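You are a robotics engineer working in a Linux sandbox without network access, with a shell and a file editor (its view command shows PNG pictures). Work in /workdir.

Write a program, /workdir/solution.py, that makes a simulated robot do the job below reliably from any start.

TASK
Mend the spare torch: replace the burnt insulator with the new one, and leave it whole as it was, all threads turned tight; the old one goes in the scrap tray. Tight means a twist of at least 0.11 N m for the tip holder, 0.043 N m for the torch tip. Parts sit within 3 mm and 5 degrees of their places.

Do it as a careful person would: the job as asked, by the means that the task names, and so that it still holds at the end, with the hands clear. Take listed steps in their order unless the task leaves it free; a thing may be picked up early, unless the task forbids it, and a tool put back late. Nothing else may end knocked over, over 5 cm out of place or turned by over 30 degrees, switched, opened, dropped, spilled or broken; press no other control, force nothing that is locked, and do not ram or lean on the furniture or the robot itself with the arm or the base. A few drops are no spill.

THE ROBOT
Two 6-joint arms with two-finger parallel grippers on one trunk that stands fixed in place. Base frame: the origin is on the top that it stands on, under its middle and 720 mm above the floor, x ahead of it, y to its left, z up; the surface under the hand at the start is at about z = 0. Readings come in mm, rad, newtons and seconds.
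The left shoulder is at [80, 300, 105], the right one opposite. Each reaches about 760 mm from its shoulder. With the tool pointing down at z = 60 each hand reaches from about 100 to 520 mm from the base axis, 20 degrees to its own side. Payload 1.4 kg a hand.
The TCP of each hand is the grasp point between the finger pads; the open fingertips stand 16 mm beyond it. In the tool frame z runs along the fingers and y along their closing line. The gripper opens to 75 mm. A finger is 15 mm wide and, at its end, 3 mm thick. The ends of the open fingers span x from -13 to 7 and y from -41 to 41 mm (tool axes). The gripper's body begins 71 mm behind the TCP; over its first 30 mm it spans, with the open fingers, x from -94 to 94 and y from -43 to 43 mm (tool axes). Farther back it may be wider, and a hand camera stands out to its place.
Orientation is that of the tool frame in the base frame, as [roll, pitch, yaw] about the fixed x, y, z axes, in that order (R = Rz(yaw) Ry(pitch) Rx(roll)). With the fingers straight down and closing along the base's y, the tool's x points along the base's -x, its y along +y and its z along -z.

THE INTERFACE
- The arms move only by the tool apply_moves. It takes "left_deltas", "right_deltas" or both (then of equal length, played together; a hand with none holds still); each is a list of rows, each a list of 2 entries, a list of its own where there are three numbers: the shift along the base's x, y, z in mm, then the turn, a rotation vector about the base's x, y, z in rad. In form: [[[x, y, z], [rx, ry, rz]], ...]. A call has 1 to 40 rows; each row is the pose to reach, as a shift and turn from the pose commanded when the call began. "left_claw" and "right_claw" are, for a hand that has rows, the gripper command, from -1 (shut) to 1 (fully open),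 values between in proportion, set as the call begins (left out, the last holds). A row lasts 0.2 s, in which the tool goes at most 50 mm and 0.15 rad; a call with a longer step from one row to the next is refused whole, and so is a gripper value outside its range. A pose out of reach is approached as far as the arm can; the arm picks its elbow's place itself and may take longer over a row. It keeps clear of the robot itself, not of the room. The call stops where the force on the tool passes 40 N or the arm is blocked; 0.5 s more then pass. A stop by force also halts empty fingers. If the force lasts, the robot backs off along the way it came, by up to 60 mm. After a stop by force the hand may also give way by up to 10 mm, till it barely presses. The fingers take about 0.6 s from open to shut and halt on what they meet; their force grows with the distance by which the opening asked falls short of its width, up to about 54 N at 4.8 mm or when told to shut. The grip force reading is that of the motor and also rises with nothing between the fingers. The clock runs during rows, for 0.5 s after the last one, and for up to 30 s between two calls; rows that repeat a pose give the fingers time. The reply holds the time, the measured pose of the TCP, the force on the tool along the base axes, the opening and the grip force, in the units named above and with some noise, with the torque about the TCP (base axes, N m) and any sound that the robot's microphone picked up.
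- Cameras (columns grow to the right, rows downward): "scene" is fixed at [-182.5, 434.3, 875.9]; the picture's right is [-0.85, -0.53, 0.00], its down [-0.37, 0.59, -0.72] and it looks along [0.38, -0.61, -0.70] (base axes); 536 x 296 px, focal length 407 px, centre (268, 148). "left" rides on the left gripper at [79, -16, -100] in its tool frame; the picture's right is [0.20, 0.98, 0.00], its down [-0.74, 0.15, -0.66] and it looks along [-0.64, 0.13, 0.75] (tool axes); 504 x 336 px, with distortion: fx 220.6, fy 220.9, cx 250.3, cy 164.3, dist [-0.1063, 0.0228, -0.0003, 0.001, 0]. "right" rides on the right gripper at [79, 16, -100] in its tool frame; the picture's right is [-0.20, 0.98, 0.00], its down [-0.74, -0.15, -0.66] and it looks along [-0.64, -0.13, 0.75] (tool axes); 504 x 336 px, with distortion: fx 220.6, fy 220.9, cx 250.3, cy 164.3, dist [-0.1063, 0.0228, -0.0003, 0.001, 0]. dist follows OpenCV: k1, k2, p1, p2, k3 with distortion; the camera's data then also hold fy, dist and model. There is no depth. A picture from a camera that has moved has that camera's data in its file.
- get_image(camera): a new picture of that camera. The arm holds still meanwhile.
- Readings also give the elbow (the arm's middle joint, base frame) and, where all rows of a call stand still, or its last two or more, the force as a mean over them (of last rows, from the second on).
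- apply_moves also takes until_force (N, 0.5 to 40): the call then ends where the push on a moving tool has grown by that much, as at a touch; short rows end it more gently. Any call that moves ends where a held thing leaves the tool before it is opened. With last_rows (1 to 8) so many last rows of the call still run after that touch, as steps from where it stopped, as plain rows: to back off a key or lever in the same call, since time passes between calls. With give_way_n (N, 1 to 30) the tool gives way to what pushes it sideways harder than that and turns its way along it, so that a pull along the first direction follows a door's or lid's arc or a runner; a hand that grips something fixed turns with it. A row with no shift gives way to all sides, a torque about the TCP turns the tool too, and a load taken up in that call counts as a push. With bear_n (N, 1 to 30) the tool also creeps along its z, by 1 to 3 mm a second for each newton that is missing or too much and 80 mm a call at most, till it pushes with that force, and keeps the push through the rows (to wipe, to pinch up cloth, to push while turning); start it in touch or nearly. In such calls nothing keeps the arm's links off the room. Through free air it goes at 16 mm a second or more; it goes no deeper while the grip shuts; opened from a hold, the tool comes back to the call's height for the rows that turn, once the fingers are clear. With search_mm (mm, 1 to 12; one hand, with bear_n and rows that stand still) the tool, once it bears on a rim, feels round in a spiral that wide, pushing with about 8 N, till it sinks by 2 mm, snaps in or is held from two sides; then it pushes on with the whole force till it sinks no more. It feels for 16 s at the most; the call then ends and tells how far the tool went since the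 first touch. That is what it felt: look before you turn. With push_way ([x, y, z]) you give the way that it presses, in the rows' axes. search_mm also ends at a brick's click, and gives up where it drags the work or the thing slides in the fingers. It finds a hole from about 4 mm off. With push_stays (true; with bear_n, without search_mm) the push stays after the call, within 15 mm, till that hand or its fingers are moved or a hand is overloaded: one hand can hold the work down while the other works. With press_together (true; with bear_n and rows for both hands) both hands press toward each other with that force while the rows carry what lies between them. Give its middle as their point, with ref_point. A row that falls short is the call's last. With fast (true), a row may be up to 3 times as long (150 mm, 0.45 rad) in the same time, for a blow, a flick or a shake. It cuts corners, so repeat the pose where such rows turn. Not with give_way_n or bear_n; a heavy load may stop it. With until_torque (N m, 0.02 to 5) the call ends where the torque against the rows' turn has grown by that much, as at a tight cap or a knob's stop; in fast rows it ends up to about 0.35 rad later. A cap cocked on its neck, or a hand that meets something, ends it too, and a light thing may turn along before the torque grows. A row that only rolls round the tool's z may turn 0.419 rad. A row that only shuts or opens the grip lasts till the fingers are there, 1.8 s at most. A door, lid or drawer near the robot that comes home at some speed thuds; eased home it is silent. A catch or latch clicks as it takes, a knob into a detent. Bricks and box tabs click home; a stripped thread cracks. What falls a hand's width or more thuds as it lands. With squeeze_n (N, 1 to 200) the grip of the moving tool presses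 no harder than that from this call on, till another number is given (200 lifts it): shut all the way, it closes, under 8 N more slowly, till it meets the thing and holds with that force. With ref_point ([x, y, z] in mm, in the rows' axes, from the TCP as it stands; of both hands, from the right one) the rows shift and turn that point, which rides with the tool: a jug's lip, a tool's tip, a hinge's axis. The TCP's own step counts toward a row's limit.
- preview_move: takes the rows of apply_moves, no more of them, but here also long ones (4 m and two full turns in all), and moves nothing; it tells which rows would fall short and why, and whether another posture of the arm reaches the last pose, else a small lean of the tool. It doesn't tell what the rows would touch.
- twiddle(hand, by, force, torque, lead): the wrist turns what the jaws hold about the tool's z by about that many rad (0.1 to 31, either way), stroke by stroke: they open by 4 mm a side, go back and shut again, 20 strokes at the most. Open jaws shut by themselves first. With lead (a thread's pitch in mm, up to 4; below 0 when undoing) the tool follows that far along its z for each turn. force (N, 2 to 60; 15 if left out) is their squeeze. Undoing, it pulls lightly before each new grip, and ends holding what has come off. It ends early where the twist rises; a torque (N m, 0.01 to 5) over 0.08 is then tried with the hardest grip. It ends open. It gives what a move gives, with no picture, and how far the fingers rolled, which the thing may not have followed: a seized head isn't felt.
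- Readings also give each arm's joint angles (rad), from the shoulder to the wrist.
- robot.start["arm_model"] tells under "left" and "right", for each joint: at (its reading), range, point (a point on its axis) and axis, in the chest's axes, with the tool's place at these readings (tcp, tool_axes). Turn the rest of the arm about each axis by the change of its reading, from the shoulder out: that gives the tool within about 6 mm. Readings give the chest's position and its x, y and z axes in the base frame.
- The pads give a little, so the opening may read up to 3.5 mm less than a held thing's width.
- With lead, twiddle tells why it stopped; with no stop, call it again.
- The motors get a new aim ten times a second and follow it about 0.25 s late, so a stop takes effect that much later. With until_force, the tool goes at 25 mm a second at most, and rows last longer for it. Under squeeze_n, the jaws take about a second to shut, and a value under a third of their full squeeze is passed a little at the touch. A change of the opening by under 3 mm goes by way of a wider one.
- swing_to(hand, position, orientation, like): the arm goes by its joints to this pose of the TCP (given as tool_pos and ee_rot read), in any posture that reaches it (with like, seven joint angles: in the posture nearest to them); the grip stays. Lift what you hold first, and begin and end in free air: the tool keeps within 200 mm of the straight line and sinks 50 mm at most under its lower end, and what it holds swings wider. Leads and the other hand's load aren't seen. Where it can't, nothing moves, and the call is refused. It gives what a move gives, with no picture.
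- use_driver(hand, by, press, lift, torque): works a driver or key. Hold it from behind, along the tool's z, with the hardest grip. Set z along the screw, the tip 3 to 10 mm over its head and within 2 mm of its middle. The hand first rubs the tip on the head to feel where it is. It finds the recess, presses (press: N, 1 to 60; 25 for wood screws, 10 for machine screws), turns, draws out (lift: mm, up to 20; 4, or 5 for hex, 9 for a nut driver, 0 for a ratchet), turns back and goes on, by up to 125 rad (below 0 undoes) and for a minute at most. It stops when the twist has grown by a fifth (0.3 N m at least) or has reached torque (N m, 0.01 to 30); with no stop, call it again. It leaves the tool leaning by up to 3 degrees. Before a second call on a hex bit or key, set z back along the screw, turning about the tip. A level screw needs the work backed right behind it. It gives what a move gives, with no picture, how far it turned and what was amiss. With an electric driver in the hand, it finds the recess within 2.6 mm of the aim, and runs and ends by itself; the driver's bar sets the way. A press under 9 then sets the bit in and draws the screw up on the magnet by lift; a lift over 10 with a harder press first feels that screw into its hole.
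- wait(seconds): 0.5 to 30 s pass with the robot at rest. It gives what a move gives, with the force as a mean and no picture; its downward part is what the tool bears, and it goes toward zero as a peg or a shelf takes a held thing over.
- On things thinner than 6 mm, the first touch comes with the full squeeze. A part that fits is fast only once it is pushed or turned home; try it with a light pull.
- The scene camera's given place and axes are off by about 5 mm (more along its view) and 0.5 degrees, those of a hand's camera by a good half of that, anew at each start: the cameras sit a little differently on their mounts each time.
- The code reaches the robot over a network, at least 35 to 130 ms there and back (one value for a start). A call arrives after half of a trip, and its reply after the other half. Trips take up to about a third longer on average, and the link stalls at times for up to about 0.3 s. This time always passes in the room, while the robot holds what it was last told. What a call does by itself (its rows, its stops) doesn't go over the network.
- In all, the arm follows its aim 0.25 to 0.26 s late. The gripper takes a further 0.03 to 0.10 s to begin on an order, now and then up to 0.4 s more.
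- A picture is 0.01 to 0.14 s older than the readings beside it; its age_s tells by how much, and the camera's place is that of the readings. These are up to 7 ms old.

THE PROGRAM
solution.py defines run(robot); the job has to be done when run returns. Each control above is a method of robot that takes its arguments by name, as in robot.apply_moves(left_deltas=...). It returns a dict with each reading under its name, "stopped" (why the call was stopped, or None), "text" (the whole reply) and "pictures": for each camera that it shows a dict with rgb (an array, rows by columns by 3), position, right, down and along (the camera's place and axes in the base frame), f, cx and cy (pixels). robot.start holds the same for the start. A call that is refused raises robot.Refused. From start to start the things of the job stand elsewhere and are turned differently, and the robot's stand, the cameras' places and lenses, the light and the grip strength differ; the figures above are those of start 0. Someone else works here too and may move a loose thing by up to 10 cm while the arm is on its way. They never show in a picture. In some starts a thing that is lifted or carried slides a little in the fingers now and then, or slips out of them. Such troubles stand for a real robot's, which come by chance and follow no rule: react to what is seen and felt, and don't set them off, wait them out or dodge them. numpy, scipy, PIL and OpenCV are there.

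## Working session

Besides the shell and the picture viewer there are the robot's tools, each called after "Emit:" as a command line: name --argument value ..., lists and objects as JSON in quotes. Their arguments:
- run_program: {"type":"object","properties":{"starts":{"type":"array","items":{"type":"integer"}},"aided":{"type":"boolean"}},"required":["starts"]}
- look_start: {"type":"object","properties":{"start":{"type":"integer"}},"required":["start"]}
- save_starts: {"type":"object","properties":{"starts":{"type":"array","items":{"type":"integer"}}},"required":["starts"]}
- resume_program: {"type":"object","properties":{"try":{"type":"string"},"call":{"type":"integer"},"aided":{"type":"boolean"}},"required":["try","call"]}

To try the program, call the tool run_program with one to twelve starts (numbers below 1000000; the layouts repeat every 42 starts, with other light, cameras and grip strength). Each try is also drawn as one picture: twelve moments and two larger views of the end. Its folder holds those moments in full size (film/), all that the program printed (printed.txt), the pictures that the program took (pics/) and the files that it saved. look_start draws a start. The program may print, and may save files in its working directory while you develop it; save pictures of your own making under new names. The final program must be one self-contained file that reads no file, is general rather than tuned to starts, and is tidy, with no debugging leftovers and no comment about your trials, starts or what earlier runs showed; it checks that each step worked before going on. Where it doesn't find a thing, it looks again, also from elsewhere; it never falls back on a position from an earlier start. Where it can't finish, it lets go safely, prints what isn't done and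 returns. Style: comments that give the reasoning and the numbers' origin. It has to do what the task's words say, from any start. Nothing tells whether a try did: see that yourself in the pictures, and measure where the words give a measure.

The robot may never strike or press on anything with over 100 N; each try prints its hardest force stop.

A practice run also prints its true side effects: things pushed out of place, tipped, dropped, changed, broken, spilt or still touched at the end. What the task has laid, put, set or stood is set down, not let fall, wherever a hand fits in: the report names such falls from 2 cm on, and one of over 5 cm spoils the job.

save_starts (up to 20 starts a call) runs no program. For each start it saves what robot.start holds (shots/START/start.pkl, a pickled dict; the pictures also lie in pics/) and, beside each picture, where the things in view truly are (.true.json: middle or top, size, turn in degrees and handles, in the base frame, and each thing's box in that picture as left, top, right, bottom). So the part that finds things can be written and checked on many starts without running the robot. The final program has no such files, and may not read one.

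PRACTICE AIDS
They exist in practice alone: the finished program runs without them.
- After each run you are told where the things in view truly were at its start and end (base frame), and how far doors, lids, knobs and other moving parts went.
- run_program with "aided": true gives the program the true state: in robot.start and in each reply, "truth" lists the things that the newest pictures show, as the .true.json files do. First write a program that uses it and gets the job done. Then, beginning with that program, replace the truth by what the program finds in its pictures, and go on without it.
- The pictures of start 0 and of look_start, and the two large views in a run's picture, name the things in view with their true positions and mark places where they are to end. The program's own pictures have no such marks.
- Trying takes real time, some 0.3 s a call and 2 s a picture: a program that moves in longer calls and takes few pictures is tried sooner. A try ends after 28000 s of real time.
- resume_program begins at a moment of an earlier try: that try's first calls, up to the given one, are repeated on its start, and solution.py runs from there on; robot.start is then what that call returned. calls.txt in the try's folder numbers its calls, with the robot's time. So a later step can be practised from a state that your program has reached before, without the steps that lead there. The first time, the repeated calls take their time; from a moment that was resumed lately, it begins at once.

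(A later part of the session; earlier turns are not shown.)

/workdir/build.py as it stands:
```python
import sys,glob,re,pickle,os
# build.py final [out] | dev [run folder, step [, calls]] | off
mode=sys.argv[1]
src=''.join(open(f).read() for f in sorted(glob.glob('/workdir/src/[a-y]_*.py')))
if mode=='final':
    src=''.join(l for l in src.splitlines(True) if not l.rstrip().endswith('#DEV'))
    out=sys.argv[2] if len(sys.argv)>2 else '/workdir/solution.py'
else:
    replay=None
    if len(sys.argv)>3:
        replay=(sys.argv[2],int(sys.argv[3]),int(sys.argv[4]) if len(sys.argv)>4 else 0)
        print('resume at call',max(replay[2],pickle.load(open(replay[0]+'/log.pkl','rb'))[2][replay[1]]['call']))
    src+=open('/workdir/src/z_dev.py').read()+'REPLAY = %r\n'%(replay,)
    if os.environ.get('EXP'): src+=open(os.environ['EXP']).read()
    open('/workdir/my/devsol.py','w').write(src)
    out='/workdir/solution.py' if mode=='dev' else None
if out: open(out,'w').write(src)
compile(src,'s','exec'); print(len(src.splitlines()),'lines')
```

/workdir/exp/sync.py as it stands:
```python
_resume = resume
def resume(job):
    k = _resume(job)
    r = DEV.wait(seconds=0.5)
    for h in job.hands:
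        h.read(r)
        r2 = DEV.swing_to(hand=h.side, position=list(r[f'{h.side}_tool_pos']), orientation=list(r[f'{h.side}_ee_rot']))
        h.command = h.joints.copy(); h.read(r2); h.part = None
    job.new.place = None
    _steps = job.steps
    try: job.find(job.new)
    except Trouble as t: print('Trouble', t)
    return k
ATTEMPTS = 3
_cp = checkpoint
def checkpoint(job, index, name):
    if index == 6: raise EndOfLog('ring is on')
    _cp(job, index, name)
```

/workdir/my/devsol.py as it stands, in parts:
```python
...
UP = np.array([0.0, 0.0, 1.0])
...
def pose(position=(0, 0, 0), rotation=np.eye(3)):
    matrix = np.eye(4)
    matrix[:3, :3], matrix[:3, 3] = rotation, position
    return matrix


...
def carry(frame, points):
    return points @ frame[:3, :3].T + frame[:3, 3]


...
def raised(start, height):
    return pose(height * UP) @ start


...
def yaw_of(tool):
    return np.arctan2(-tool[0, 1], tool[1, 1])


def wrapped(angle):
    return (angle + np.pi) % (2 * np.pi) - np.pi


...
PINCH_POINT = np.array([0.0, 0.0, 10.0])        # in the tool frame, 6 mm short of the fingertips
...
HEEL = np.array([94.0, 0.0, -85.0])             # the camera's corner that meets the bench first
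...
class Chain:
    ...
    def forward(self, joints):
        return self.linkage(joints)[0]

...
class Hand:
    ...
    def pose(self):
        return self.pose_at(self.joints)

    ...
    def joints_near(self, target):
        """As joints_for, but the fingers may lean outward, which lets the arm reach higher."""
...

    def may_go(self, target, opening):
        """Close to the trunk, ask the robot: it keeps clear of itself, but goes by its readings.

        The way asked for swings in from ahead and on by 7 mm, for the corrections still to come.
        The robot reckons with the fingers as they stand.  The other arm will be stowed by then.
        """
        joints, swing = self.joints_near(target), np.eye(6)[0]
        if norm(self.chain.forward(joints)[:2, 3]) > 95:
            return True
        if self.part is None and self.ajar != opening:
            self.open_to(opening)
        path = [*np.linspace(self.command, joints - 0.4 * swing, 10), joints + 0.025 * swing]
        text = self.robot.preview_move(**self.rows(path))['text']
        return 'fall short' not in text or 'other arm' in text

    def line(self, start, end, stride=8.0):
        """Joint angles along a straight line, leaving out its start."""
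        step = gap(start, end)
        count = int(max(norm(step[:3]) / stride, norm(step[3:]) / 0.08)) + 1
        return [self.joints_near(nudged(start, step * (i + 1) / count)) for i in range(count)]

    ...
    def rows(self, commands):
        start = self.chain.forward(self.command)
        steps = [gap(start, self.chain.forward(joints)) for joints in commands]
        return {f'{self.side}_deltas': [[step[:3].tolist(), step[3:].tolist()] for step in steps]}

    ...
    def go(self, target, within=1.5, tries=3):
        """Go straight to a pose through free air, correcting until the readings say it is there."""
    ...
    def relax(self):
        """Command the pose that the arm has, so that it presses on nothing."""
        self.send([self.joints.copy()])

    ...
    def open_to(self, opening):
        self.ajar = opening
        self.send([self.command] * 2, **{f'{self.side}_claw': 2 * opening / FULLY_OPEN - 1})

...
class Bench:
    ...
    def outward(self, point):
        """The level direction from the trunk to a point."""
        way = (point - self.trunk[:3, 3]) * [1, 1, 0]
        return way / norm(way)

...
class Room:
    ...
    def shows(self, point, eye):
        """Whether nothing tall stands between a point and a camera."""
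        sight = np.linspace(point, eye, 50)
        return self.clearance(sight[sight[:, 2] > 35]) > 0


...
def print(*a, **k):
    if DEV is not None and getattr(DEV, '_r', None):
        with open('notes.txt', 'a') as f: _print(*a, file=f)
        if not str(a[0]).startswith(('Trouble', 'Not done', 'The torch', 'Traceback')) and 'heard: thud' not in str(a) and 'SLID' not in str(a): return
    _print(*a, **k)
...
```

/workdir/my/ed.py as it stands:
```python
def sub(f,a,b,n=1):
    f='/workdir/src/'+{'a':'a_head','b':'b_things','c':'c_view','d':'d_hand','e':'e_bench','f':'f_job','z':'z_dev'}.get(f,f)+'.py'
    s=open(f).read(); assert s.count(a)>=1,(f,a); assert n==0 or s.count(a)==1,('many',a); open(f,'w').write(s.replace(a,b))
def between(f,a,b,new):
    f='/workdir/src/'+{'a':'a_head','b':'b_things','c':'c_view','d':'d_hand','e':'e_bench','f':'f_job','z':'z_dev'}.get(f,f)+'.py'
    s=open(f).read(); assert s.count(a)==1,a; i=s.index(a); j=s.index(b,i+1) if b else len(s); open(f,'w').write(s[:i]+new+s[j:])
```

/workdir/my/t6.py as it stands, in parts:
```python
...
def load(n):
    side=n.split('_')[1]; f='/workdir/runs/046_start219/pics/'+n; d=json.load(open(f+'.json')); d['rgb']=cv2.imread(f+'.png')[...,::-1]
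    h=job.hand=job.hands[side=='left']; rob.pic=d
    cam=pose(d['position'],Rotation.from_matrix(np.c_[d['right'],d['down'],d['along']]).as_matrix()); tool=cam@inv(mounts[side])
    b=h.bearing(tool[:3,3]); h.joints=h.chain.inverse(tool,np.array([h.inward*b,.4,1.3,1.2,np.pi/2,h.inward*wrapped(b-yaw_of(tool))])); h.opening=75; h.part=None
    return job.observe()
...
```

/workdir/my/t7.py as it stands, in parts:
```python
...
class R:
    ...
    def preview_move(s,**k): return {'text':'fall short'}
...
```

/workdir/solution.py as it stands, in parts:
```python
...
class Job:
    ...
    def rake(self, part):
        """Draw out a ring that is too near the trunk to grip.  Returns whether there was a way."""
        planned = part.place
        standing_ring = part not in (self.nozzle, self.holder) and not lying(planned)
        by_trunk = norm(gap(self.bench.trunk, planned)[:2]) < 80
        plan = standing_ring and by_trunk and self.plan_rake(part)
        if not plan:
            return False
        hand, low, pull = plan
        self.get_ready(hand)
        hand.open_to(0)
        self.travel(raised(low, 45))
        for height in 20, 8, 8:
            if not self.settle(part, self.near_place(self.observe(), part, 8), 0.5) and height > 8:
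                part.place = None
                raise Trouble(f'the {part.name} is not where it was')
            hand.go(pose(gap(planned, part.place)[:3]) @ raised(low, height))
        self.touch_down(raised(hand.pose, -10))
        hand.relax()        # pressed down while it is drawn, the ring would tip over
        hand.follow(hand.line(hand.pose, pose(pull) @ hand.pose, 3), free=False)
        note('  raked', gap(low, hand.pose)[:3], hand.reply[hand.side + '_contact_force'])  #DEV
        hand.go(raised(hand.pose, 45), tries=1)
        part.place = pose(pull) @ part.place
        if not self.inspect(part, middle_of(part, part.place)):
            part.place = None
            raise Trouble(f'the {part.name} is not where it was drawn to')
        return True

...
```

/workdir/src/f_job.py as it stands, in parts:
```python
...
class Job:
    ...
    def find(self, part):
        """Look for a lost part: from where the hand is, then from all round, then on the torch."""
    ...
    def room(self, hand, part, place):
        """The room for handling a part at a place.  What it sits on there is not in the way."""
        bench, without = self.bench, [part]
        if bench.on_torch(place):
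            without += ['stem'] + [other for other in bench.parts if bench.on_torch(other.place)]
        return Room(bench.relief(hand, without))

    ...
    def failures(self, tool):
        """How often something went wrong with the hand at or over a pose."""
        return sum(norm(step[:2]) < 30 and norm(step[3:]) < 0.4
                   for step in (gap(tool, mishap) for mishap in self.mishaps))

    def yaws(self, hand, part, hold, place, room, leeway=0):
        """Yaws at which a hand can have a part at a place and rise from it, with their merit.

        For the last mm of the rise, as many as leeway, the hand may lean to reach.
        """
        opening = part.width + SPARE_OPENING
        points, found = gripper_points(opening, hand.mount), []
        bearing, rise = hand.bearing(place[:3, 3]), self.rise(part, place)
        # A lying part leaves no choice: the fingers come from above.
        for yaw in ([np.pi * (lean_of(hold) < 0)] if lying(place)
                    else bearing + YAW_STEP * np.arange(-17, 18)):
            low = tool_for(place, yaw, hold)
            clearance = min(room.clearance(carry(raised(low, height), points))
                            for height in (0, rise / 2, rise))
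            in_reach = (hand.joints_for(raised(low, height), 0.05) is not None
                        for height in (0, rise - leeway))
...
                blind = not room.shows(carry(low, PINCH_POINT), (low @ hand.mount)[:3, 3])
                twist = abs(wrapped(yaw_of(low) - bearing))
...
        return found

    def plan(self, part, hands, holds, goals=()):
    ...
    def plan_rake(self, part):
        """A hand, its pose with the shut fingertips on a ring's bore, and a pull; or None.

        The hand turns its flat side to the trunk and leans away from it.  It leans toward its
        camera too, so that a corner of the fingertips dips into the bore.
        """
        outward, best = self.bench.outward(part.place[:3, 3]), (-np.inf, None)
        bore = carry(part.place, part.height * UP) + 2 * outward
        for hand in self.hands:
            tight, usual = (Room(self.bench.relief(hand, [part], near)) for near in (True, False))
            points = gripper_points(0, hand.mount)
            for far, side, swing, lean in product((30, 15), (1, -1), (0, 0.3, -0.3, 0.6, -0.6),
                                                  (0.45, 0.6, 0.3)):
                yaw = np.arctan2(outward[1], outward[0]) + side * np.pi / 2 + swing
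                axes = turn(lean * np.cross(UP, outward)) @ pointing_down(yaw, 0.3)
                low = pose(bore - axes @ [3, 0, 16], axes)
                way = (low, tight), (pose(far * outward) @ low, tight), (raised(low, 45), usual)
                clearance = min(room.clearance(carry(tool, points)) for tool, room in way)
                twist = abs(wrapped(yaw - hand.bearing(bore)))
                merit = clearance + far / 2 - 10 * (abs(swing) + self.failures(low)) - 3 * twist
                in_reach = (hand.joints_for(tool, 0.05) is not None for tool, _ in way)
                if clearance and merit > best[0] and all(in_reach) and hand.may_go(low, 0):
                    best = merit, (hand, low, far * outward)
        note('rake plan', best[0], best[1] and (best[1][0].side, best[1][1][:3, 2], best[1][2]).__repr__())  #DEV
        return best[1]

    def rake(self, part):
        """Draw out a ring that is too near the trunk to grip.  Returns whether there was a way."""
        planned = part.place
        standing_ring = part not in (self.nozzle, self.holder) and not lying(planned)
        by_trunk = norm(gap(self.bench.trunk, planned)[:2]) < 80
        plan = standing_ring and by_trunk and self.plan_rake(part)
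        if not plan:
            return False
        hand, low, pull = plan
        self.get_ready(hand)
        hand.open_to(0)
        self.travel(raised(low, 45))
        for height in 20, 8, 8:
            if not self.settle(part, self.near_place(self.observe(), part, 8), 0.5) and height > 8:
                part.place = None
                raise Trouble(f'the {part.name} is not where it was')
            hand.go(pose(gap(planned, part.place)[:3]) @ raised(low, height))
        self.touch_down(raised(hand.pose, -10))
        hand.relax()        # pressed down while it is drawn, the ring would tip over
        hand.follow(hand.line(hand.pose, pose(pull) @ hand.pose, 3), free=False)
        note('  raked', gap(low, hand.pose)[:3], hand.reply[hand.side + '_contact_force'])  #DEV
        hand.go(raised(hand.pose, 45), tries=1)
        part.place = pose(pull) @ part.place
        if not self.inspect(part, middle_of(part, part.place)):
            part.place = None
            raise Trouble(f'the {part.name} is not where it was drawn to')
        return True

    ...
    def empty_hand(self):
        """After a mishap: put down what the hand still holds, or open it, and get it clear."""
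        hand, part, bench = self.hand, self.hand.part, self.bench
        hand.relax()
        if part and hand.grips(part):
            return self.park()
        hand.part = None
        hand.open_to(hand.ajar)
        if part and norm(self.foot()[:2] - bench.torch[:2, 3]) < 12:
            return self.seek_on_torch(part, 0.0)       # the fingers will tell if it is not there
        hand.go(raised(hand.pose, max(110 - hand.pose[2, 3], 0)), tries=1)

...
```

```bash
cd /workdir && cat runs/054_start219/notes.txt | sed 's/\(truth new insulator [^;]*\);.*/\1/' | grep "truth new\|rake\|lowered\|plan\|Trouble\|SLID" | uniq | cut -c1-170 | head -50
```

```text
         truth new insulator [54.0, 15.0, 6.0]
[ 184] plan new insulator None
[ 186] rake plan 16.23 ('right', array([-0.55,  0.15, -0.82]), array([29.02,  7.61,  0.  ]))
         truth new insulator [54.0, 15.0, 6.0]
Trouble in fitting the new insulator: the right hand was stopped (out of reach).
         truth new insulator [54.0, 15.0, 6.0]
[ 212] plan new insulator None
[ 220] rake plan 7.13 ('left', array([-0.42, -0.38, -0.82]), array([14.64,  3.27,  0.  ]))
         truth new insulator [54.0, 15.0, 6.0]
[ 235]   lowered [ 0.57 -0.57 -1.84] [1.1, 1.0, 4.0] [0.06, -0.04, 0.0]
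[ 237]   raked [13.69 -1.22 -2.83] [-1.9, 1.5, -0.1]
         truth new insulator [65.0, 19.0, 6.0]
[ 241] plan new insulator None
[ 244] rake plan 10.01 ('left', array([-0.29, -0.36, -0.89]), array([14.63,  3.31,  0.  ]))
         truth new insulator [65.0, 19.0, 6.0]
[ 252]   lowered [-0.24 -0.35 -2.  ] [-0.1, -0.2, 4.1] [0.02, -0.04, -0.01]
[ 254]   raked [13.49  0.42 -1.6 ] [-0.9, 1.1, 0.6]
         truth new insulator [75.0, 23.0, 6.0]
[ 258] plan new insulator None
[ 265] plan new insulator ('right', np.float64(-10.5), 'lean', np.float64(0.7), 'swing', np.float64(1.69))
         truth new insulator [75.0, 23.0, 6.0]
Trouble in fitting the new insulator: the right hand was stopped (out of reach).
         truth new insulator [75.0, 23.0, 6.0]
[ 294] plan new insulator None
[ 302] plan new insulator None
[ 304] rake plan 7.06 ('right', array([-0.34,  0.23, -0.91]), array([29.32,  6.33,  0.  ]))
         truth new insulator [75.0, 23.0, 6.0]
[ 317]   lowered [-1.51 -0.06  0.58] [0.1, -0.7, 4.9] [-0.02, 0.01, 0.02]
[ 319]   raked [23.95  8.55 -1.38] [-0.6, -1.5, -0.6]
         truth new insulator [94.0, 28.0, 10.0] tilt 90
[ 327] plan new insulator None
[ 327] plan new insulator ('right', np.float64(-30.8), 'lean', np.float64(-0.85), 'swing', np.float64(1.54))
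         truth new insulator [94.0, 28.0, 10.0] tilt 90
         truth new insulator [94.0, 29.0, 44.0] tilt 90
         truth new insulator [296.0, -301.0, 50.0] tilt 85
[ 354]   lowered [-1.2   1.47 -0.1 ] [-1.0, -2.2, 5.8] [0.02, 0.02, 0.01]
         truth new insulator [291.0, -301.0, 11.0] tilt 90
[ 361] plan new insulator None
[ 361] plan new insulator ('right', np.float64(2.4), 'lean', np.float64(-1.57), 'swing', np.float64(-1.53))
         truth new insulator [291.0, -301.0, 11.0] tilt 90
[ 366]   lowered [-1.16  0.98  0.27] [-1.4, -0.6, 10.0] [-0.07, -0.08, -0.03]
         truth new insulator [291.0, -301.0, 11.0] tilt 90
         truth new insulator [291.0, -301.0, 44.0] tilt 91
         truth new insulator [293.0, -306.0, 49.0] tilt 90
[ 378]   lowered [-0.48  0.02 -1.16] [-0.3, 0.1, 6.3] [0.06, 0.1, 0.0]
         truth new insulator [293.0, -307.0, 11.0] tilt 90
[ 382] plan new insulator None
[ 382] plan new insulator ('right', np.float64(10.2), 'lean', np.float64(1.07), 'swing', np.float64(-1.61))
         truth new insulator [293.0, -307.0, 11.0] tilt 90
[ 388]   lowered [-0.79  1.26  1.09] [-0.9, -3.5, 7.2] [-0.07, 0.06, 0.06]
```

```bash
cd /workdir && sed -n '/rake plan/,$p' runs/053_start173/notes.txt | grep -v truth | cut -c1-260 | head -30; cat > my/t8.py <<'EOF'
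import pickle,sys,numpy as np
s,log,st=pickle.load(open(f'/workdir/runs/{sys.argv[1]}/log.pkl','rb'))
for i in range(int(sys.argv[2]),int(sys.argv[3])):
    n,k,r=log[i]
    if n=='apply_moves':
        side='right' if 'right_deltas' in k else 'left'; d=k[side+'_deltas']
        print(i+1,len(d),np.round(d[0][0],1),np.round(d[-1][0],1),k.get(side+'_claw'),'->',r[side+'_tool_pos'],r[side+'_opening'],r[side+'_contact_force'],[l[l.find('row'):][:130] for l in r['text'].split('\n') if 'out of reach' in l])
EOF
python my/t8.py 053_start173 148 171; grep STOPPED runs/054_start219/notes.txt | cut -c1-220
```

```text
[ 149] rake plan 18.91 ('right', array([-0.36,  0.18, -0.91]), array([  8.68, -28.72,   0.  ]))
[ 150] travel [-185.4   -15.66   72.45] clear 9 at 232.45 232.45 45
[ 153]   seen no plate 0.00 0
[ 153]   match new insulator  [-189.45   -9.56    6.  ] 0.99 105
      go [ -0.2   2.  -23.8] -> [ 0.1  1.4  1.   0.3  0.2 -0.1] 
[ 155]   STOPPED ["right hand out of reach, approached as far as the arm can: row 1 (row 1: the arm would meet the robot's body; short by 4.0 mm and 0.017 rad)"]
Trouble in fitting the new insulator: the right hand was stopped (out of reach).
[ 158]   STOPPED ["right hand out of reach, approached as far as the arm can: row 1 (row 1: the arm would meet the robot's body; short by 12.0 mm and 0.017 rad)"]
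Trouble in fitting the new insulator: the right hand was stopped (out of reach).
[ 161]   STOPPED ["right hand out of reach, approached as far as the arm can: row 1 (row 1: the arm would meet the robot's body; short by 15.0 mm and 0.017 rad)"]
Trouble in fitting the new insulator: the right hand was stopped (out of reach).
[ 164]   STOPPED ["right hand out of reach, approached as far as the arm can: row 1 (row 1: the arm would meet the robot's body; short by 14.0 mm and 0.017 rad)"]
Trouble in letting go: the right hand was stopped (out of reach).
[ 167]   STOPPED ["right hand out of reach, approached as far as the arm can: row 1 (row 1: the arm would meet the robot's body; short by 14.0 mm and 0.017 rad)"]
Trouble in letting go: the right hand was stopped (out of reach).
[ 167] travel [ -94.92 -103.43  160.  ] clear 9 at 177.78 177.78 32
Not done: fitting the new insulator, fitting the gas diffuser, screwing the tip holder tight, making sure that the tip is tight, fitting the nozzle, clearing the hands
150 2 [0. 0. 0.] [0. 0. 0.] -1.0 -> [46.5, -106.1, 90.0] 0.0 [-0.5, 0.1, 0.1] []
151 40 [ 2.2  2.2 28.5] [ 10.9  11.9 143.6] None -> [58.1, -102.2, 224.4] 0.0 [-0.2, -0.9, -1.4] []
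152 31 [-0.4  2.2  0.2] [ -22.7   32.9 -160.9] None -> [31.9, -62.1, 73.3] 0.0 [0.2, -0.5, 2.5] []
154 6 [-0.8 -0.4 -8.5] [ -1.5   0.7 -24.3] None -> [31.5, -61.2, 48.5] 0.0 [-0.7, 0.1, 2.3] []
155 4 [-0.4 10.4 12. ] [-0.4 10.4 12. ] None -> [32.2, -60.3, 48.9] 0.0 [-0.3, -1.0, -0.4] ["row 1 (row 1: the arm would meet the robot's body; short by 4.0 mm and 0.017 rad)"]
156 1 [0. 0. 0.] [0. 0. 0.] None -> [32.1, -60.2, 49.0] 0.0 [-0.5, -0.8, 0.0] []
157 2 [0. 0. 0.] [0. 0. 0.] -1.0 -> [32.2, -60.1, 49.1] 0.0 [-1.2, -0.8, 0.5] []
158 11 [-0.1  2.3 14.1] [ 0.3  0.4 69.2] None -> [32.1, -60.0, 49.2] 0.0 [0.3, 0.3, -0.7] ["row 1 (row 1: the arm would meet the robot's body; short by 12.0 mm and 0.017 rad)"]
159 1 [0. 0. 0.] [0. 0. 0.] None -> [32.1, -60.0, 49.3] 0.0 [-0.3, -1.4, -0.1] []
160 2 [0. 0. 0.] [0. 0. 0.] -1.0 -> [32.1, -59.9, 49.4] 0.0 [-0.6, -1.3, -0.6] []
161 11 [-0.1  2.2 14.1] [ 0.3  0.3 68.9] None -> [32.2, -59.8, 49.4] 0.0 [-0.1, -0.6, -0.7] ["row 1 (row 1: the arm would meet the robot's body; short by 15.0 mm and 0.017 rad)"]
162 1 [0. 0. 0.] [0. 0. 0.] None -> [32.2, -59.7, 49.4] 0.0 [-0.1, -0.1, -1.1] []
163 2 [0. 0. 0.] [0. 0. 0.] -1.0 -> [32.2, -59.6, 49.5] 0.0 [0.2, -1.0, -0.5] []
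164 11 [-0.1  2.3 14. ] [ 0.3  0.4 68.7] None -> [32.2, -59.5, 49.6] 0.0 [0.3, -0.8, -1.1] ["row 1 (row 1: the arm would meet the robot's body; short by 14.0 mm and 0.017 rad)"]
165 1 [0. 0. 0.] [0. 0. 0.] None -> [32.2, -59.4, 49.6] 0.0 [-0.4, -0.5, -0.7] []
166 2 [0. 0. 0.] [0. 0. 0.] -1.0 -> [32.2, -59.4, 49.7] 0.0 [-1.1, -0.4, -0.7] []
167 11 [-0.1  2.2 14. ] [ 0.3  0.3 68.5] None -> [32.2, -59.3, 49.8] 0.0 [0.1, -1.3, -0.1] ["row 1 (row 1: the arm would meet the robot's body; short by 14.0 mm and 0.017 rad)"]
168 40 [ 0.   1.7 24.7] [ 89.6 -95.5 131. ] None -> [117.5, -148.6, 181.5] 0.0 [-1.8, -0.7, -1.3] []
169 8 [ 1.  -1.6  0.3] [ -4.   -5.8 -23.8] None -> [117.7, -151.3, 164.7] 0.0 [-0.9, 0.4, 1.5] []
170 6 [ 1.8  4.  11.9] [ 4.3  9.  38.4] None -> [117.8, -151.5, 194.2] 0.0 [0.2, 0.1, -0.2] []
171 17 [ 17.8 -10.4  -0.9] [  53.3 -230.7  -12.7] None -> [175.9, -379.0, 190.1] 0.0 [0.9, 0.4, 1.8] []
[ 194]   STOPPED ["right hand out of reach, approached as far as the arm can: row 1 (row 1: the arm would meet the robot's body; short by 10.0 mm and 0.017 rad)"]
[ 274]   STOPPED ["right hand out of reach, approached as far as the arm can: row 1 (row 1: the arm would meet the robot's body; short by 19.0 mm and 0.035 rad)"]
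```

```bash
cd /workdir && cat > my/e57.py <<'EOF'
import sys; sys.path.insert(0,'/workdir/my')
from ed import *
between('d', "    def may_go(self, target, opening):", "    def line(self", '''    def hindrance(self, target, opening):
        """How far the trunk is in the way of a pose: 0 not at all, 1 nearly, infinite quite.

        The robot keeps its commands clear of itself, and these run ahead of the hand by 6 to 13 mm.
        So it is asked about a way that swings in from ahead and ends that much nearer the trunk.
        It reckons with the fingers as they stand; the other arm will have been stowed by then.
        """
        read = self.chain.forward(self.joints_near(target))[:3, 3] * [1, 1, 0]
        if norm(read) > 95:
            return 0
        if self.part is None and self.ajar != opening:
            self.open_to(opening)
        for grade, nearer in enumerate((13, 6)):
            joints = self.joints_near(pose(-nearer * read / norm(read)) @ target)
            path = [*np.linspace(self.command, joints - 0.4 * np.eye(6)[0], 10), joints]
            text = self.robot.preview_move(**self.rows(path))['text']
            if 'fall short' not in text or 'other arm' in text:
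                return grade
        return np.inf

''')
sub('f', """            if clearance and carry(low, HEEL)[2] > 0 and all(in_reach) and hand.may_go(low, opening):
                blind = not room.shows(carry(low, PINCH_POINT), (low @ hand.mount)[:3, 3])
                twist = abs(wrapped(yaw_of(low) - bearing))
                found.append((clearance - 3 * twist - 8 * (self.failures(low) + blind), yaw))
        return found
""", """            if clearance and carry(low, HEEL)[2] > 0 and all(in_reach):
                blind = not room.shows(carry(low, PINCH_POINT), (low @ hand.mount)[:3, 3])
                doubts = blind + self.failures(low) + hand.hindrance(low, opening)
                twist = abs(wrapped(yaw_of(low) - bearing))
                found.append((clearance - 3 * twist - 8 * doubts, yaw))
        return [(merit, yaw) for merit, yaw in found if merit > -np.inf]
""")
sub('f', """                if clearance and merit > best[0] and all(in_reach) and hand.may_go(low, 0):
                    best = merit, (hand, low, far * outward)
""", """                if clearance and merit > best[0] and all(in_reach):
                    merit -= 15 * max(hand.hindrance(tool, 0) for tool in (low, raised(low, 20)))
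                    if merit > best[0]:
                        best = merit, (hand, low, far * outward)
""")
sub('f', "[:2]) < 80\n", "[:2]) < 90\n")
sub('f', """        hand, part, bench = self.hand, self.hand.part, self.bench
        hand.relax()
""", """        hand, part, bench = self.hand, self.hand.part, self.bench
        barred = "robot's body" in hand.reply['text'] and norm(hand.pose[:2, 3]) < 120
        hand.relax()
        if barred:      # so near the trunk, the robot allows only a move away from it
            with suppress(Trouble):
                hand.go(pose(12 * bench.outward(hand.pose[:3, 3]) + 6 * UP) @ hand.pose, tries=1)
""")
EOF
python my/e57.py && grep -n "may_go" src/*.py; python - <<'EOF'
import pickle
s,log,st=pickle.load(open('/workdir/runs/048_start219/log.pkl','rb')); print('text' in s)
EOF
sed -i 's/ATTEMPTS = 3/ATTEMPTS = 4/' exp/sync.py; EXP=exp/sync.py python build.py dev runs/041_start173 5
```

```text
True
resume at call 139
2164 lines
```

Emit:
resume_program --try "041_start173" --call 151 --aided true

```text
start 173: the program ran to its end; ended at 556 s after 133 calls; force stops 0; side effects: none; picture: runs/055_start173/film.png
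truly, at the start (base frame, mm): torch nozzle middle [215.0, -55.0, 94.0], turned -90.0 degrees; scrap tray top [195.0, 105.0, 4.0], turned -56.0 degrees; scrap tray middle [195.0, 105.0, 14.0], turned -56.0 degrees; leaflet middle [483.0, 3.0, 133.0], turned -75.0 degrees
truly, at the end (base frame, mm): new insulator middle [215.0, -55.0, 68.0], turned 2.0 degrees; gas diffuser middle [306.0, -34.0, 9.0], turned -39.0 degrees; torch nozzle middle [307.0, -136.0, 44.0], turned -114.0 degrees; burnt insulator middle [196.0, 109.0, 10.0], turned -97.0 degrees; scrap tray top [195.0, 105.0, 4.0], turned -56.0 degrees; scrap tray middle [195.0, 105.0, 14.0], turned -56.0 degrees; leaflet middle [483.0, 3.0, 133.0], turned -75.0 degrees
```

```bash
cd /workdir && cat runs/055_start173/notes.txt | sed 's/\(truth new insulator [^;]*\);.*/\1/' | grep "truth new\|rake\|lowered\|plan\|Trouble\|SLID\|STOP" | uniq | cut -c1-190 | head -40
```

```text
         truth new insulator [28.0, -57.0, 6.0]
[ 146] plan new insulator None
[ 179] rake plan 3.90 ('right', array([-0.36,  0.18, -0.91]), array([  8.73, -28.7 ,  -0.  ]))
         truth new insulator [28.0, -57.0, 6.0]
[ 188]   lowered [-0.78  2.48  2.18] [-0.1, -2.5, 8.9] [-0.07, 0.02, 0.0]
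[ 190]   raked [  7.29 -26.57  -0.77] [-0.4, 1.2, 0.0]
         truth new insulator [32.0, -77.0, 10.0] tilt 90
[ 195] plan new insulator None
[ 200] plan new insulator ('right', np.float64(-18.6), 'lean', np.float64(2.17), 'swing', np.float64(0.53))
         truth new insulator [32.0, -77.0, 10.0] tilt 90
[ 207]   lowered [-0.85 -1.33  1.68] [1.9, -4.7, 13.8] [-0.16, -0.05, 0.1]
         truth new insulator [32.0, -77.0, 10.0] tilt 90
         truth new insulator [31.0, -78.0, 43.0] tilt 90
         truth new insulator [280.0, -362.0, 44.0] tilt 89
[ 218]   lowered [2.18 1.06 3.5 ] [-4.4, 0.7, 12.2] [-0.01, 0.04, -0.01]
         truth new insulator [284.0, -362.0, 10.0] tilt 90
[ 225] plan new insulator None
[ 225] plan new insulator ('right', np.float64(14.1), 'lean', np.float64(1.07), 'swing', np.float64(-0.3))
         truth new insulator [284.0, -362.0, 10.0] tilt 90
[ 231]   lowered [-2.89  1.09  6.84] [3.9, -3.0, 11.1] [-0.2, 0.04, 0.15]
         truth new insulator [284.0, -362.0, 10.0] tilt 90
         truth new insulator [285.0, -362.0, 45.0] tilt 90
         truth new insulator [115.0, -89.0, 48.0] tilt 162
[ 242]   lowered [-0.32 -0.93 -0.18] [0.1, -5.1, 11.2] [-0.09, -0.07, -0.09]
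         truth new insulator [114.0, -87.0, 6.0] tilt 180
[ 248] plan new insulator ('right', np.float64(10.3), 'lean', np.float64(0.2), 'swing', np.float64(-0.78))
         truth new insulator [114.0, -87.0, 6.0] tilt 180
[ 253]   lowered [-0.97 -0.63  0.81] [-0.9, -0.3, 11.2] [-0.21, -0.04, 0.07]
         truth new insulator [114.0, -87.0, 6.0] tilt 180
         truth new insulator [114.0, -87.0, 40.0] tilt 179
         truth new insulator [214.0, -55.0, 117.0] tilt 180
         truth new insulator [215.0, -55.0, 110.0] tilt 180
         truth new insulator [215.0, -55.0, 101.0] tilt 179
[ 267]   lowered [-0.39  0.67 -4.66] [0.5, 1.2, 1.0] [-0.04, 0.05, 0.0]
[ 268]   lowered [-0.5   0.54 -0.26] [0.3, -0.4, 6.6] [-0.11, 0.04, -0.05]
         truth new insulator [215.0, -55.0, 68.0] tilt 180
```

```bash
cd /workdir && python - <<'EOF'
import sys; sys.path.insert(0,'/workdir/my')
from ed import *
sub('f', "# pressed down while it is drawn, the ring would tip over", "# the harder a ring is pressed, the sooner it tips over")
sub('d', "How far the trunk is in the way of a pose: 0 not at all, 1 nearly, infinite quite.", "Whether the trunk bars a pose: 0 if not, 1 if it nearly does, infinite if it does.")
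EOF
python build.py final && awk 'length>100{print length": "NR": "$0}' solution.py; grep -n "note(\|DEV\|truth" solution.py; cp solution.py my/final_v3.py; cp -r src src_bak8; python - <<'EOF'
import ast,builtins
src=open('/workdir/solution.py').read(); t=ast.parse(src)
names={n.id for n in ast.walk(t) if isinstance(n,ast.Name) and isinstance(n.ctx,ast.Load)}
defs={n.id for n in ast.walk(t) if isinstance(n,ast.Name) and isinstance(n.ctx,ast.Store)}|{n.name for n in ast.walk(t) if isinstance(n,(ast.FunctionDef,ast.ClassDef))}|{a.arg for n in ast.walk(t) if isinstance(n,ast.arguments) for a in n.args+([n.vararg] if n.vararg else [])+([n.kwarg] if n.kwarg else [])}|{(a.asname or a.name) for n in ast.walk(t) if isinstance(n,(ast.Import,ast.ImportFrom)) for a in n.names}|{n.name for n in ast.walk(t) if isinstance(n,ast.ExceptHandler)}
print('undefined',names-defs-set(dir(builtins)))
attrs={n.attr for n in ast.walk(t) if isinstance(n,ast.Attribute) and isinstance(n.ctx,ast.Load)}
print('unused',[n.name for n in ast.walk(t) if isinstance(n,ast.FunctionDef) and n.name not in names|attrs and n.name not in('run','__init__')],[d for d in defs if d.isupper() and d not in names|attrs])
EOF
```

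```text
2030 lines
undefined set()
Traceback (most recent call last):
  File "<stdin>", line 7, in <module>
AttributeError: 'NoneType' object has no attribute 'isupper'
```

Emit:
run_program --starts '[241,242,244,245,247,250,252,253,257,262,264,266]'

```text
start 241: the program ran to its end; ended at 847 s after 391 calls; force stops 0; side effects: none; picture: runs/056_start241/film.png
truly, at the start (base frame, mm): new insulator middle [222.0, 218.0, 6.0], turned -120.0 degrees; torch nozzle middle [165.0, -5.0, 94.0], turned -90.0 degrees; scrap tray top [245.0, 111.0, 4.0], turned -101.0 degrees; scrap tray middle [245.0, 111.0, 14.0], turned -101.0 degrees; leaflet middle [427.0, 24.0, 133.0], turned -86.0 degrees
truly, at the end (base frame, mm): new insulator middle [165.0, -5.0, 68.0], turned -178.0 degrees; gas diffuser middle [165.0, -5.0, 83.0], turned -91.0 degrees; tip holder middle [165.0, -5.0, 103.0], turned 32.0 degrees; torch tip middle [165.0, -5.0, 123.0], turned 32.0 degrees; torch nozzle middle [165.0, -5.0, 94.0], turned -164.0 degrees; burnt insulator middle [240.0, 116.0, 10.0], turned -162.0 degrees; scrap tray top [245.0, 111.0, 4.0], turned -101.0 degrees; scrap tray middle [245.0, 111.0, 14.0], turned -101.0 degrees; leaflet middle [427.0, 24.0, 133.0], turned -86.0 degrees
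Trouble in fitting the new insulator: the new insulator is not where it was.
The torch is mended.

start 242: the program ran to its end; ended at 820 s after 386 calls; force stops 0; side effects: none; picture: runs/056_start242/film.png
truly, at the start (base frame, mm): new insulator middle [77.0, -15.0, 6.0], turned -49.0 degrees; torch nozzle middle [215.0, -55.0, 94.0], turned -90.0 degrees; scrap tray top [195.0, 103.0, 4.0], turned -97.0 degrees; leaflet middle [556.0, -146.0, 133.0], turned -93.0 degrees; scrap tray middle [195.0, 103.0, 14.0], turned -97.0 degrees
truly, at the end (base frame, mm): new insulator middle [215.0, -55.0, 68.0], turned -64.0 degrees; gas diffuser middle [215.0, -55.0, 83.0], turned -89.0 degrees; torch nozzle middle [215.0, -55.0, 94.0], turned -90.0 degrees; burnt insulator middle [200.0, 110.0, 10.0], turned -68.0 degrees; scrap tray top [195.0, 103.0, 4.0], turned -97.0 degrees; scrap tray middle [195.0, 103.0, 14.0], turned -97.0 degrees; leaflet middle [556.0, -146.0, 133.0], turned -93.0 degrees
Trouble in fitting the new insulator: the new insulator is not where it was.
The torch is mended.

start 244: the program ran to its end; ended at 693 s after 331 calls; force stops 0; side effects: none; picture: runs/056_start244/film.png
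truly, at the start (base frame, mm): new insulator middle [157.0, -27.0, 6.0], turned 45.0 degrees; torch nozzle middle [215.0, -55.0, 94.0], turned -90.0 degrees; scrap tray top [244.0, 130.0, 4.0], turned -43.0 degrees; scrap tray middle [244.0, 130.0, 14.0], turned -43.0 degrees; leaflet middle [478.0, -25.0, 133.0], turned -80.0 degrees
truly, at the end (base frame, mm): torch tip middle [215.0, -55.0, 123.0], turned 57.0 degrees; torch nozzle middle [215.0, -55.0, 94.0], turned -98.0 degrees; scrap tray top [244.0, 130.0, 4.0], turned -43.0 degrees; scrap tray middle [244.0, 130.0, 14.0], turned -43.0 degrees; leaflet middle [478.0, -25.0, 133.0], turned -80.0 degrees
The torch is mended.

start 245: the program ran to its end; ended at 697 s after 333 calls; force stops 0; side effects: none; picture: runs/056_start245/film.png
truly, at the start (base frame, mm): new insulator middle [322.0, 68.0, 6.0], turned 118.0 degrees; torch nozzle middle [215.0, -55.0, 94.0], turned -90.0 degrees; scrap tray top [270.0, 185.0, 4.0], turned -90.0 degrees; scrap tray middle [270.0, 185.0, 14.0], turned -90.0 degrees; leaflet middle [581.0, -83.0, 133.0], turned -93.0 degrees
truly, at the end (base frame, mm): torch tip middle [215.0, -55.0, 123.0], turned 52.0 degrees; torch nozzle middle [215.0, -55.0, 94.0], turned -90.0 degrees; burnt insulator middle [276.0, 192.0, 10.0], turned -80.0 degrees; scrap tray top [270.0, 185.0, 4.0], turned -90.0 degrees; scrap tray middle [270.0, 185.0, 14.0], turned -90.0 degrees; leaflet middle [581.0, -83.0, 133.0], turned -93.0 degrees
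The torch is mended.

start 247: the program ran to its end; ended at 699 s after 329 calls; force stops 0; side effects: none; picture: runs/056_start247/film.png
truly, at the start (base frame, mm): new insulator middle [289.0, 83.0, 6.0], turned -167.0 degrees; torch nozzle middle [215.0, -55.0, 94.0], turned -90.0 degrees; leaflet middle [440.0, -195.0, 133.0], turned -97.0 degrees; scrap tray middle [270.0, 185.0, 14.0], turned -90.0 degrees
truly, at the end (base frame, mm): torch nozzle middle [215.0, -56.0, 94.0], turned -90.0 degrees; scrap tray middle [270.0, 185.0, 14.0], turned -90.0 degrees; leaflet middle [440.0, -195.0, 133.0], turned -97.0 degrees
The torch is mended.

start 250: the program ran to its end; ended at 1028 s after 559 calls; force stops 0; side effects: none; picture: runs/056_start250/film.png
truly, at the start (base frame, mm): new insulator middle [15.0, 91.0, 6.0], turned 116.0 degrees; torch nozzle middle [115.0, -55.0, 94.0], turned -90.0 degrees; scrap tray top [176.0, 75.0, 4.0], turned -158.0 degrees; leaflet middle [382.0, -115.0, 133.0], turned -95.0 degrees; scrap tray middle [176.0, 75.0, 14.0], turned -158.0 degrees
truly, at the end (base frame, mm): new insulator middle [115.0, -55.0, 68.0], turned 103.0 degrees; gas diffuser middle [115.0, -55.0, 83.0], turned -89.0 degrees; tip holder middle [115.0, -55.0, 103.0], turned -46.0 degrees; torch tip middle [115.0, -55.0, 123.0], turned -46.0 degrees; torch nozzle middle [114.0, -55.0, 94.0], turned -90.0 degrees; burnt insulator middle [174.0, 78.0, 10.0], turned -79.0 degrees; scrap tray top [176.0, 75.0, 4.0], turned -158.0 degrees; leaflet middle [382.0, -115.0, 133.0], turned -95.0 degrees; scrap tray middle [176.0, 75.0, 14.0], turned -158.0 degrees
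The torch is mended.

start 252: the program ran to its end; ended at 684 s after 336 calls; force stops 0; side effects: none; picture: runs/056_start252/film.png
truly, at the start (base frame, mm): new insulator middle [201.0, -18.0, 6.0], turned 84.0 degrees; torch nozzle middle [215.0, -155.0, 94.0], turned -90.0 degrees; scrap tray top [299.0, -83.0, 4.0], turned -68.0 degrees; leaflet middle [532.0, -235.0, 133.0], turned -91.0 degrees; scrap tray middle [299.0, -83.0, 14.0], turned -68.0 degrees
truly, at the end (base frame, mm): torch tip middle [215.0, -155.0, 123.0], turned -33.0 degrees; torch nozzle middle [215.0, -155.0, 94.0], turned -91.0 degrees; burnt insulator middle [300.0, -83.0, 10.0], turned -106.0 degrees; scrap tray top [299.0, -83.0, 4.0], turned -68.0 degrees; scrap tray middle [299.0, -83.0, 14.0], turned -68.0 degrees; leaflet middle [532.0, -235.0, 133.0], turned -91.0 degrees
Trouble in fitting the gas diffuser: the gas diffuser is not where it was.
The torch is mended.

start 253: the program ran to its end; ended at 683 s after 322 calls; force stops 0; side effects: none; picture: runs/056_start253/film.png
truly, at the start (base frame, mm): torch nozzle middle [215.0, -55.0, 94.0], turned -90.0 degrees; scrap tray top [192.0, 93.0, 4.0], turned -9.0 degrees; leaflet middle [500.0, -84.0, 133.0], turned -105.0 degrees; scrap tray middle [192.0, 93.0, 14.0], turned -9.0 degrees
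truly, at the end (base frame, mm): torch nozzle middle [215.0, -55.0, 94.0], turned -83.0 degrees; burnt insulator middle [195.0, 94.0, 10.0], turned -76.0 degrees; scrap tray top [192.0, 93.0, 4.0], turned -9.0 degrees; scrap tray middle [192.0, 93.0, 14.0], turned -9.0 degrees; leaflet middle [500.0, -84.0, 133.0], turned -105.0 degrees
The torch is mended.

start 257: the program ran to its end; ended at 946 s after 453 calls; force stops 0; side effects: none; picture: runs/056_start257/film.png
truly, at the start (base frame, mm): new insulator middle [125.0, -48.0, 6.0], turned 66.0 degrees; torch nozzle middle [215.0, -55.0, 94.0], turned -90.0 degrees; scrap tray top [195.0, 105.0, 4.0], turned -56.0 degrees; scrap tray middle [195.0, 105.0, 14.0], turned -56.0 degrees; leaflet middle [483.0, 3.0, 133.0], turned -75.0 degrees
truly, at the end (base frame, mm): new insulator middle [215.0, -55.0, 68.0], turned 41.0 degrees; gas diffuser middle [215.0, -55.0, 83.0], turned -20.0 degrees; tip holder middle [215.0, -55.0, 103.0], turned 58.0 degrees; torch tip middle [215.0, -55.0, 123.0], turned 58.0 degrees; torch nozzle middle [215.0, -55.0, 94.0], turned 85.0 degrees; burnt insulator middle [196.0, 108.0, 10.0], turned -95.0 degrees; scrap tray top [195.0, 105.0, 4.0], turned -56.0 degrees; scrap tray middle [195.0, 105.0, 14.0], turned -56.0 degrees; leaflet middle [483.0, 3.0, 133.0], turned -75.0 degrees
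Trouble in taking the nozzle off: the right hand was stopped (stopped in row 22 (right hand): the held thing left the tool; the commanded pose is now the measured one).
Trouble in fitting the nozzle: the nozzle is not where it was.
The torch is mended.

start 262: the program ran to its end; ended at 675 s after 319 calls; force stops 0; side effects: none; picture: runs/056_start262/film.png
truly, at the start (base frame, mm): new insulator middle [211.0, 44.0, 6.0], turned 98.0 degrees; torch nozzle middle [215.0, -55.0, 94.0], turned -90.0 degrees; scrap tray top [228.0, 169.0, 4.0], turned 145.0 degrees; scrap tray middle [228.0, 169.0, 14.0], turned 145.0 degrees; leaflet middle [453.0, -51.0, 133.0], turned -96.0 degrees
truly, at the end (base frame, mm): torch nozzle middle [215.0, -55.0, 94.0], turned -82.0 degrees; burnt insulator middle [234.0, 175.0, 10.0], turned -93.0 degrees; scrap tray top [228.0, 169.0, 4.0], turned 145.0 degrees; scrap tray middle [228.0, 169.0, 14.0], turned 145.0 degrees; leaflet middle [453.0, -51.0, 133.0], turned -96.0 degrees
The torch is mended.

start 264: the program ran to its end; ended at 643 s after 319 calls; force stops 0; side effects: none; picture: runs/056_start264/film.png
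truly, at the start (base frame, mm): new insulator middle [122.0, -67.0, 6.0], turned -69.0 degrees; torch nozzle middle [215.0, -105.0, 94.0], turned -90.0 degrees; scrap tray top [270.0, 135.0, 4.0], turned -90.0 degrees; scrap tray middle [270.0, 135.0, 14.0], turned -90.0 degrees; leaflet middle [548.0, -51.0, 133.0], turned -79.0 degrees
truly, at the end (base frame, mm): torch tip middle [215.0, -105.0, 123.0], turned -123.0 degrees; torch nozzle middle [214.0, -106.0, 94.0], turned -90.0 degrees; scrap tray top [270.0, 135.0, 4.0], turned -90.0 degrees; scrap tray middle [270.0, 135.0, 14.0], turned -90.0 degrees; leaflet middle [548.0, -51.0, 133.0], turned -79.0 degrees
The torch is mended.

start 266: the program ran to its end; ended at 689 s after 353 calls; force stops 0; side effects: none; picture: runs/056_start266/film.png
truly, at the start (base frame, mm): new insulator middle [365.0, 25.0, 6.0], turned -109.0 degrees; torch nozzle middle [215.0, -55.0, 94.0], turned -90.0 degrees; scrap tray top [192.0, 106.0, 4.0], turned 143.0 degrees; scrap tray middle [192.0, 106.0, 14.0], turned 143.0 degrees; leaflet middle [564.0, 2.0, 133.0], turned -83.0 degrees
truly, at the end (base frame, mm): new insulator middle [215.0, -55.0, 68.0], turned -60.0 degrees; torch tip middle [215.0, -55.0, 123.0], turned -84.0 degrees; torch nozzle middle [215.0, -55.0, 94.0], turned -90.0 degrees; burnt insulator middle [194.0, 105.0, 10.0], turned -76.0 degrees; scrap tray top [192.0, 106.0, 4.0], turned 143.0 degrees; scrap tray middle [192.0, 106.0, 14.0], turned 143.0 degrees; leaflet middle [564.0, 2.0, 133.0], turned -83.0 degrees
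Trouble in screwing the tip holder tight: the right hand was stopped (stopped in row 9 (right hand): the held thing left the tool; the commanded pose is now the measured one).
The torch is mended.
```

```bash
cd /workdir && cmp solution.py my/final_v3.py && echo same && wc -l solution.py && cat my/traychk.py && ls
```

```text
same
2030 solution.py
"""traychk.py folder x y [folder x y ...] -> my/m.png: last hand picture that shows a point"""
import sys,json,glob,cv2,numpy as np
a=sys.argv[1:]; ims=[]
for run,x,y in zip(a[::3],a[1::3],a[2::3]):
    got=[]
    for f in sorted(glob.glob(f'/workdir/runs/{run}/pics/*.json')):
        if 'true' in f or 'scene' in f: continue
        d=json.load(open(f)); q=np.array([d['right'],d['down'],d['along']])@(np.array([float(x),float(y),8])-d['position'])
        if q[2]>0:
            u=d['f']*q[0]/q[2]+d['cx']; v=d['f']*q[1]/q[2]+d['cy']
            if 40<u<464 and 30<v<230: got.append((f,u,v))
    for f,u,v in got[-7::-7][:4]:
        c=cv2.getRectSubPix(cv2.imread(f[:-5]+'.png'),(160,130),(float(u),float(v)))[::-1,::-1]
        c=cv2.resize(c,None,fx=2,fy=2,interpolation=cv2.INTER_CUBIC); cv2.putText(c,run[-3:]+' '+f.split('/')[-1][:3],(4,16),0,.55,(0,255,255)); ims.append(c)
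while len(ims)%4: ims.append(ims[0]*0)
cv2.imwrite('/workdir/my/m.png',np.vstack([np.hstack(ims[i:i+4]) for i in range(0,len(ims),4)]))
build.py
exp
my
pics
runs
shots
solution.py
src
src_bak1
src_bak2
src_bak3
src_bak4
src_bak5
src_bak6
src_bak7
src_bak8
start0
```

```bash
cd /workdir && python my/traychk.py 056_start244 244 130 056_start247 270 185 056_start264 270 135; ls -la my/m.png
```

```text
-rw-r--r-- 1 agent agent 1009551 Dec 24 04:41 my/m.png
```

View /workdir/my/m.png

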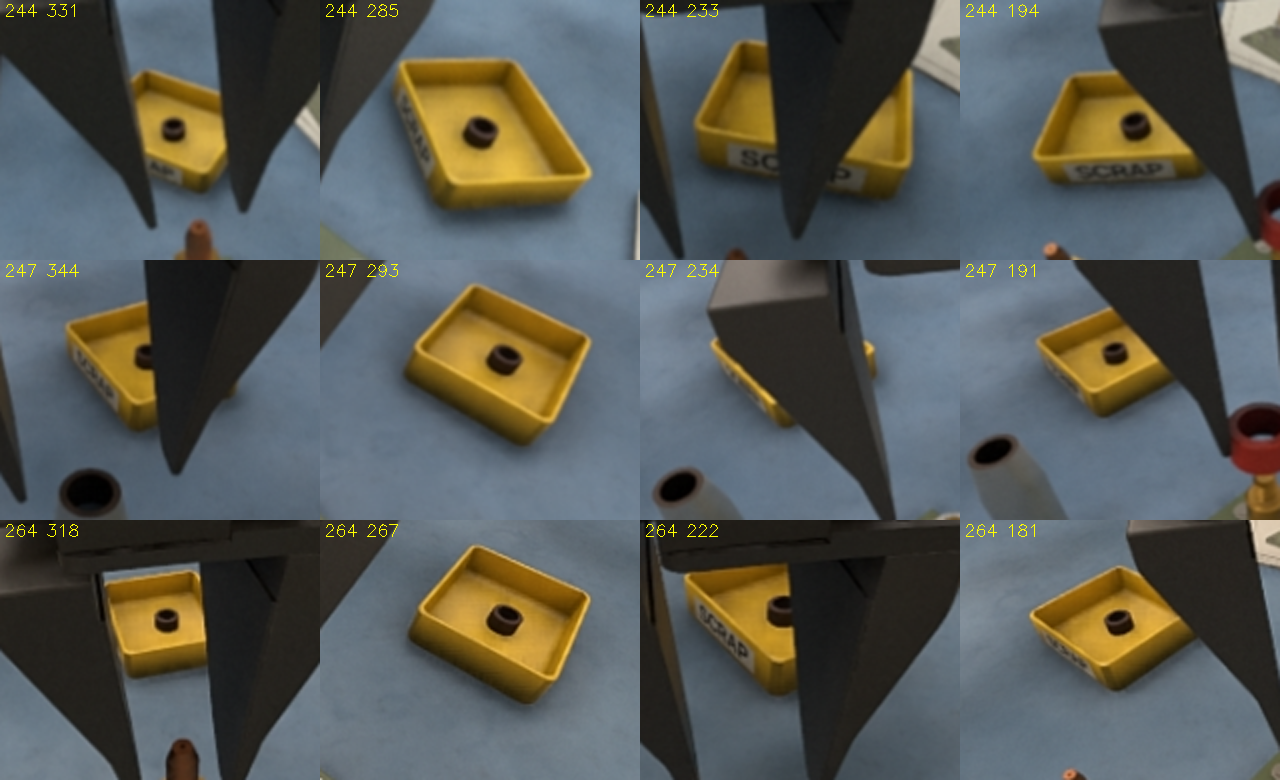

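```bash
cd /workdir && cat my/ends.py; ls runs | grep '^056'; ls runs/056_start244; cat runs/056_start244/printed.txt
```

```text
"""ends.py RUN -> my/m.png: the last moment of each try of a run, cropped to the work"""
import sys,glob,cv2,numpy as np
ims=[]
for d in sorted(glob.glob(f'/workdir/runs/{sys.argv[1]}_start*')):
    f=sorted(glob.glob(d+'/film/*.png'))[-1]; im=cv2.imread(f); h,w=im.shape[:2]
    c=im[int(.30*h):int(.80*h),int(.25*w):int(.68*w)]
    c=cv2.resize(c,(420,int(420*c.shape[0]/c.shape[1])),interpolation=cv2.INTER_CUBIC); cv2.putText(c,d.split('start')[-1],(4,16),0,.55,(0,255,255)); ims.append(c)
print(h,w)
while len(ims)%3: ims.append(ims[0]*0)
cv2.imwrite('/workdir/my/m.png',np.vstack([np.hstack(ims[i:i+3]) for i in range(0,len(ims),3)]))
056_start241
056_start242
056_start244
056_start245
056_start247
056_start250
056_start252
056_start253
056_start257
056_start262
056_start264
056_start266
calls.txt
film
film.png
pics
printed.txt
solution.py
The torch is mended.
```

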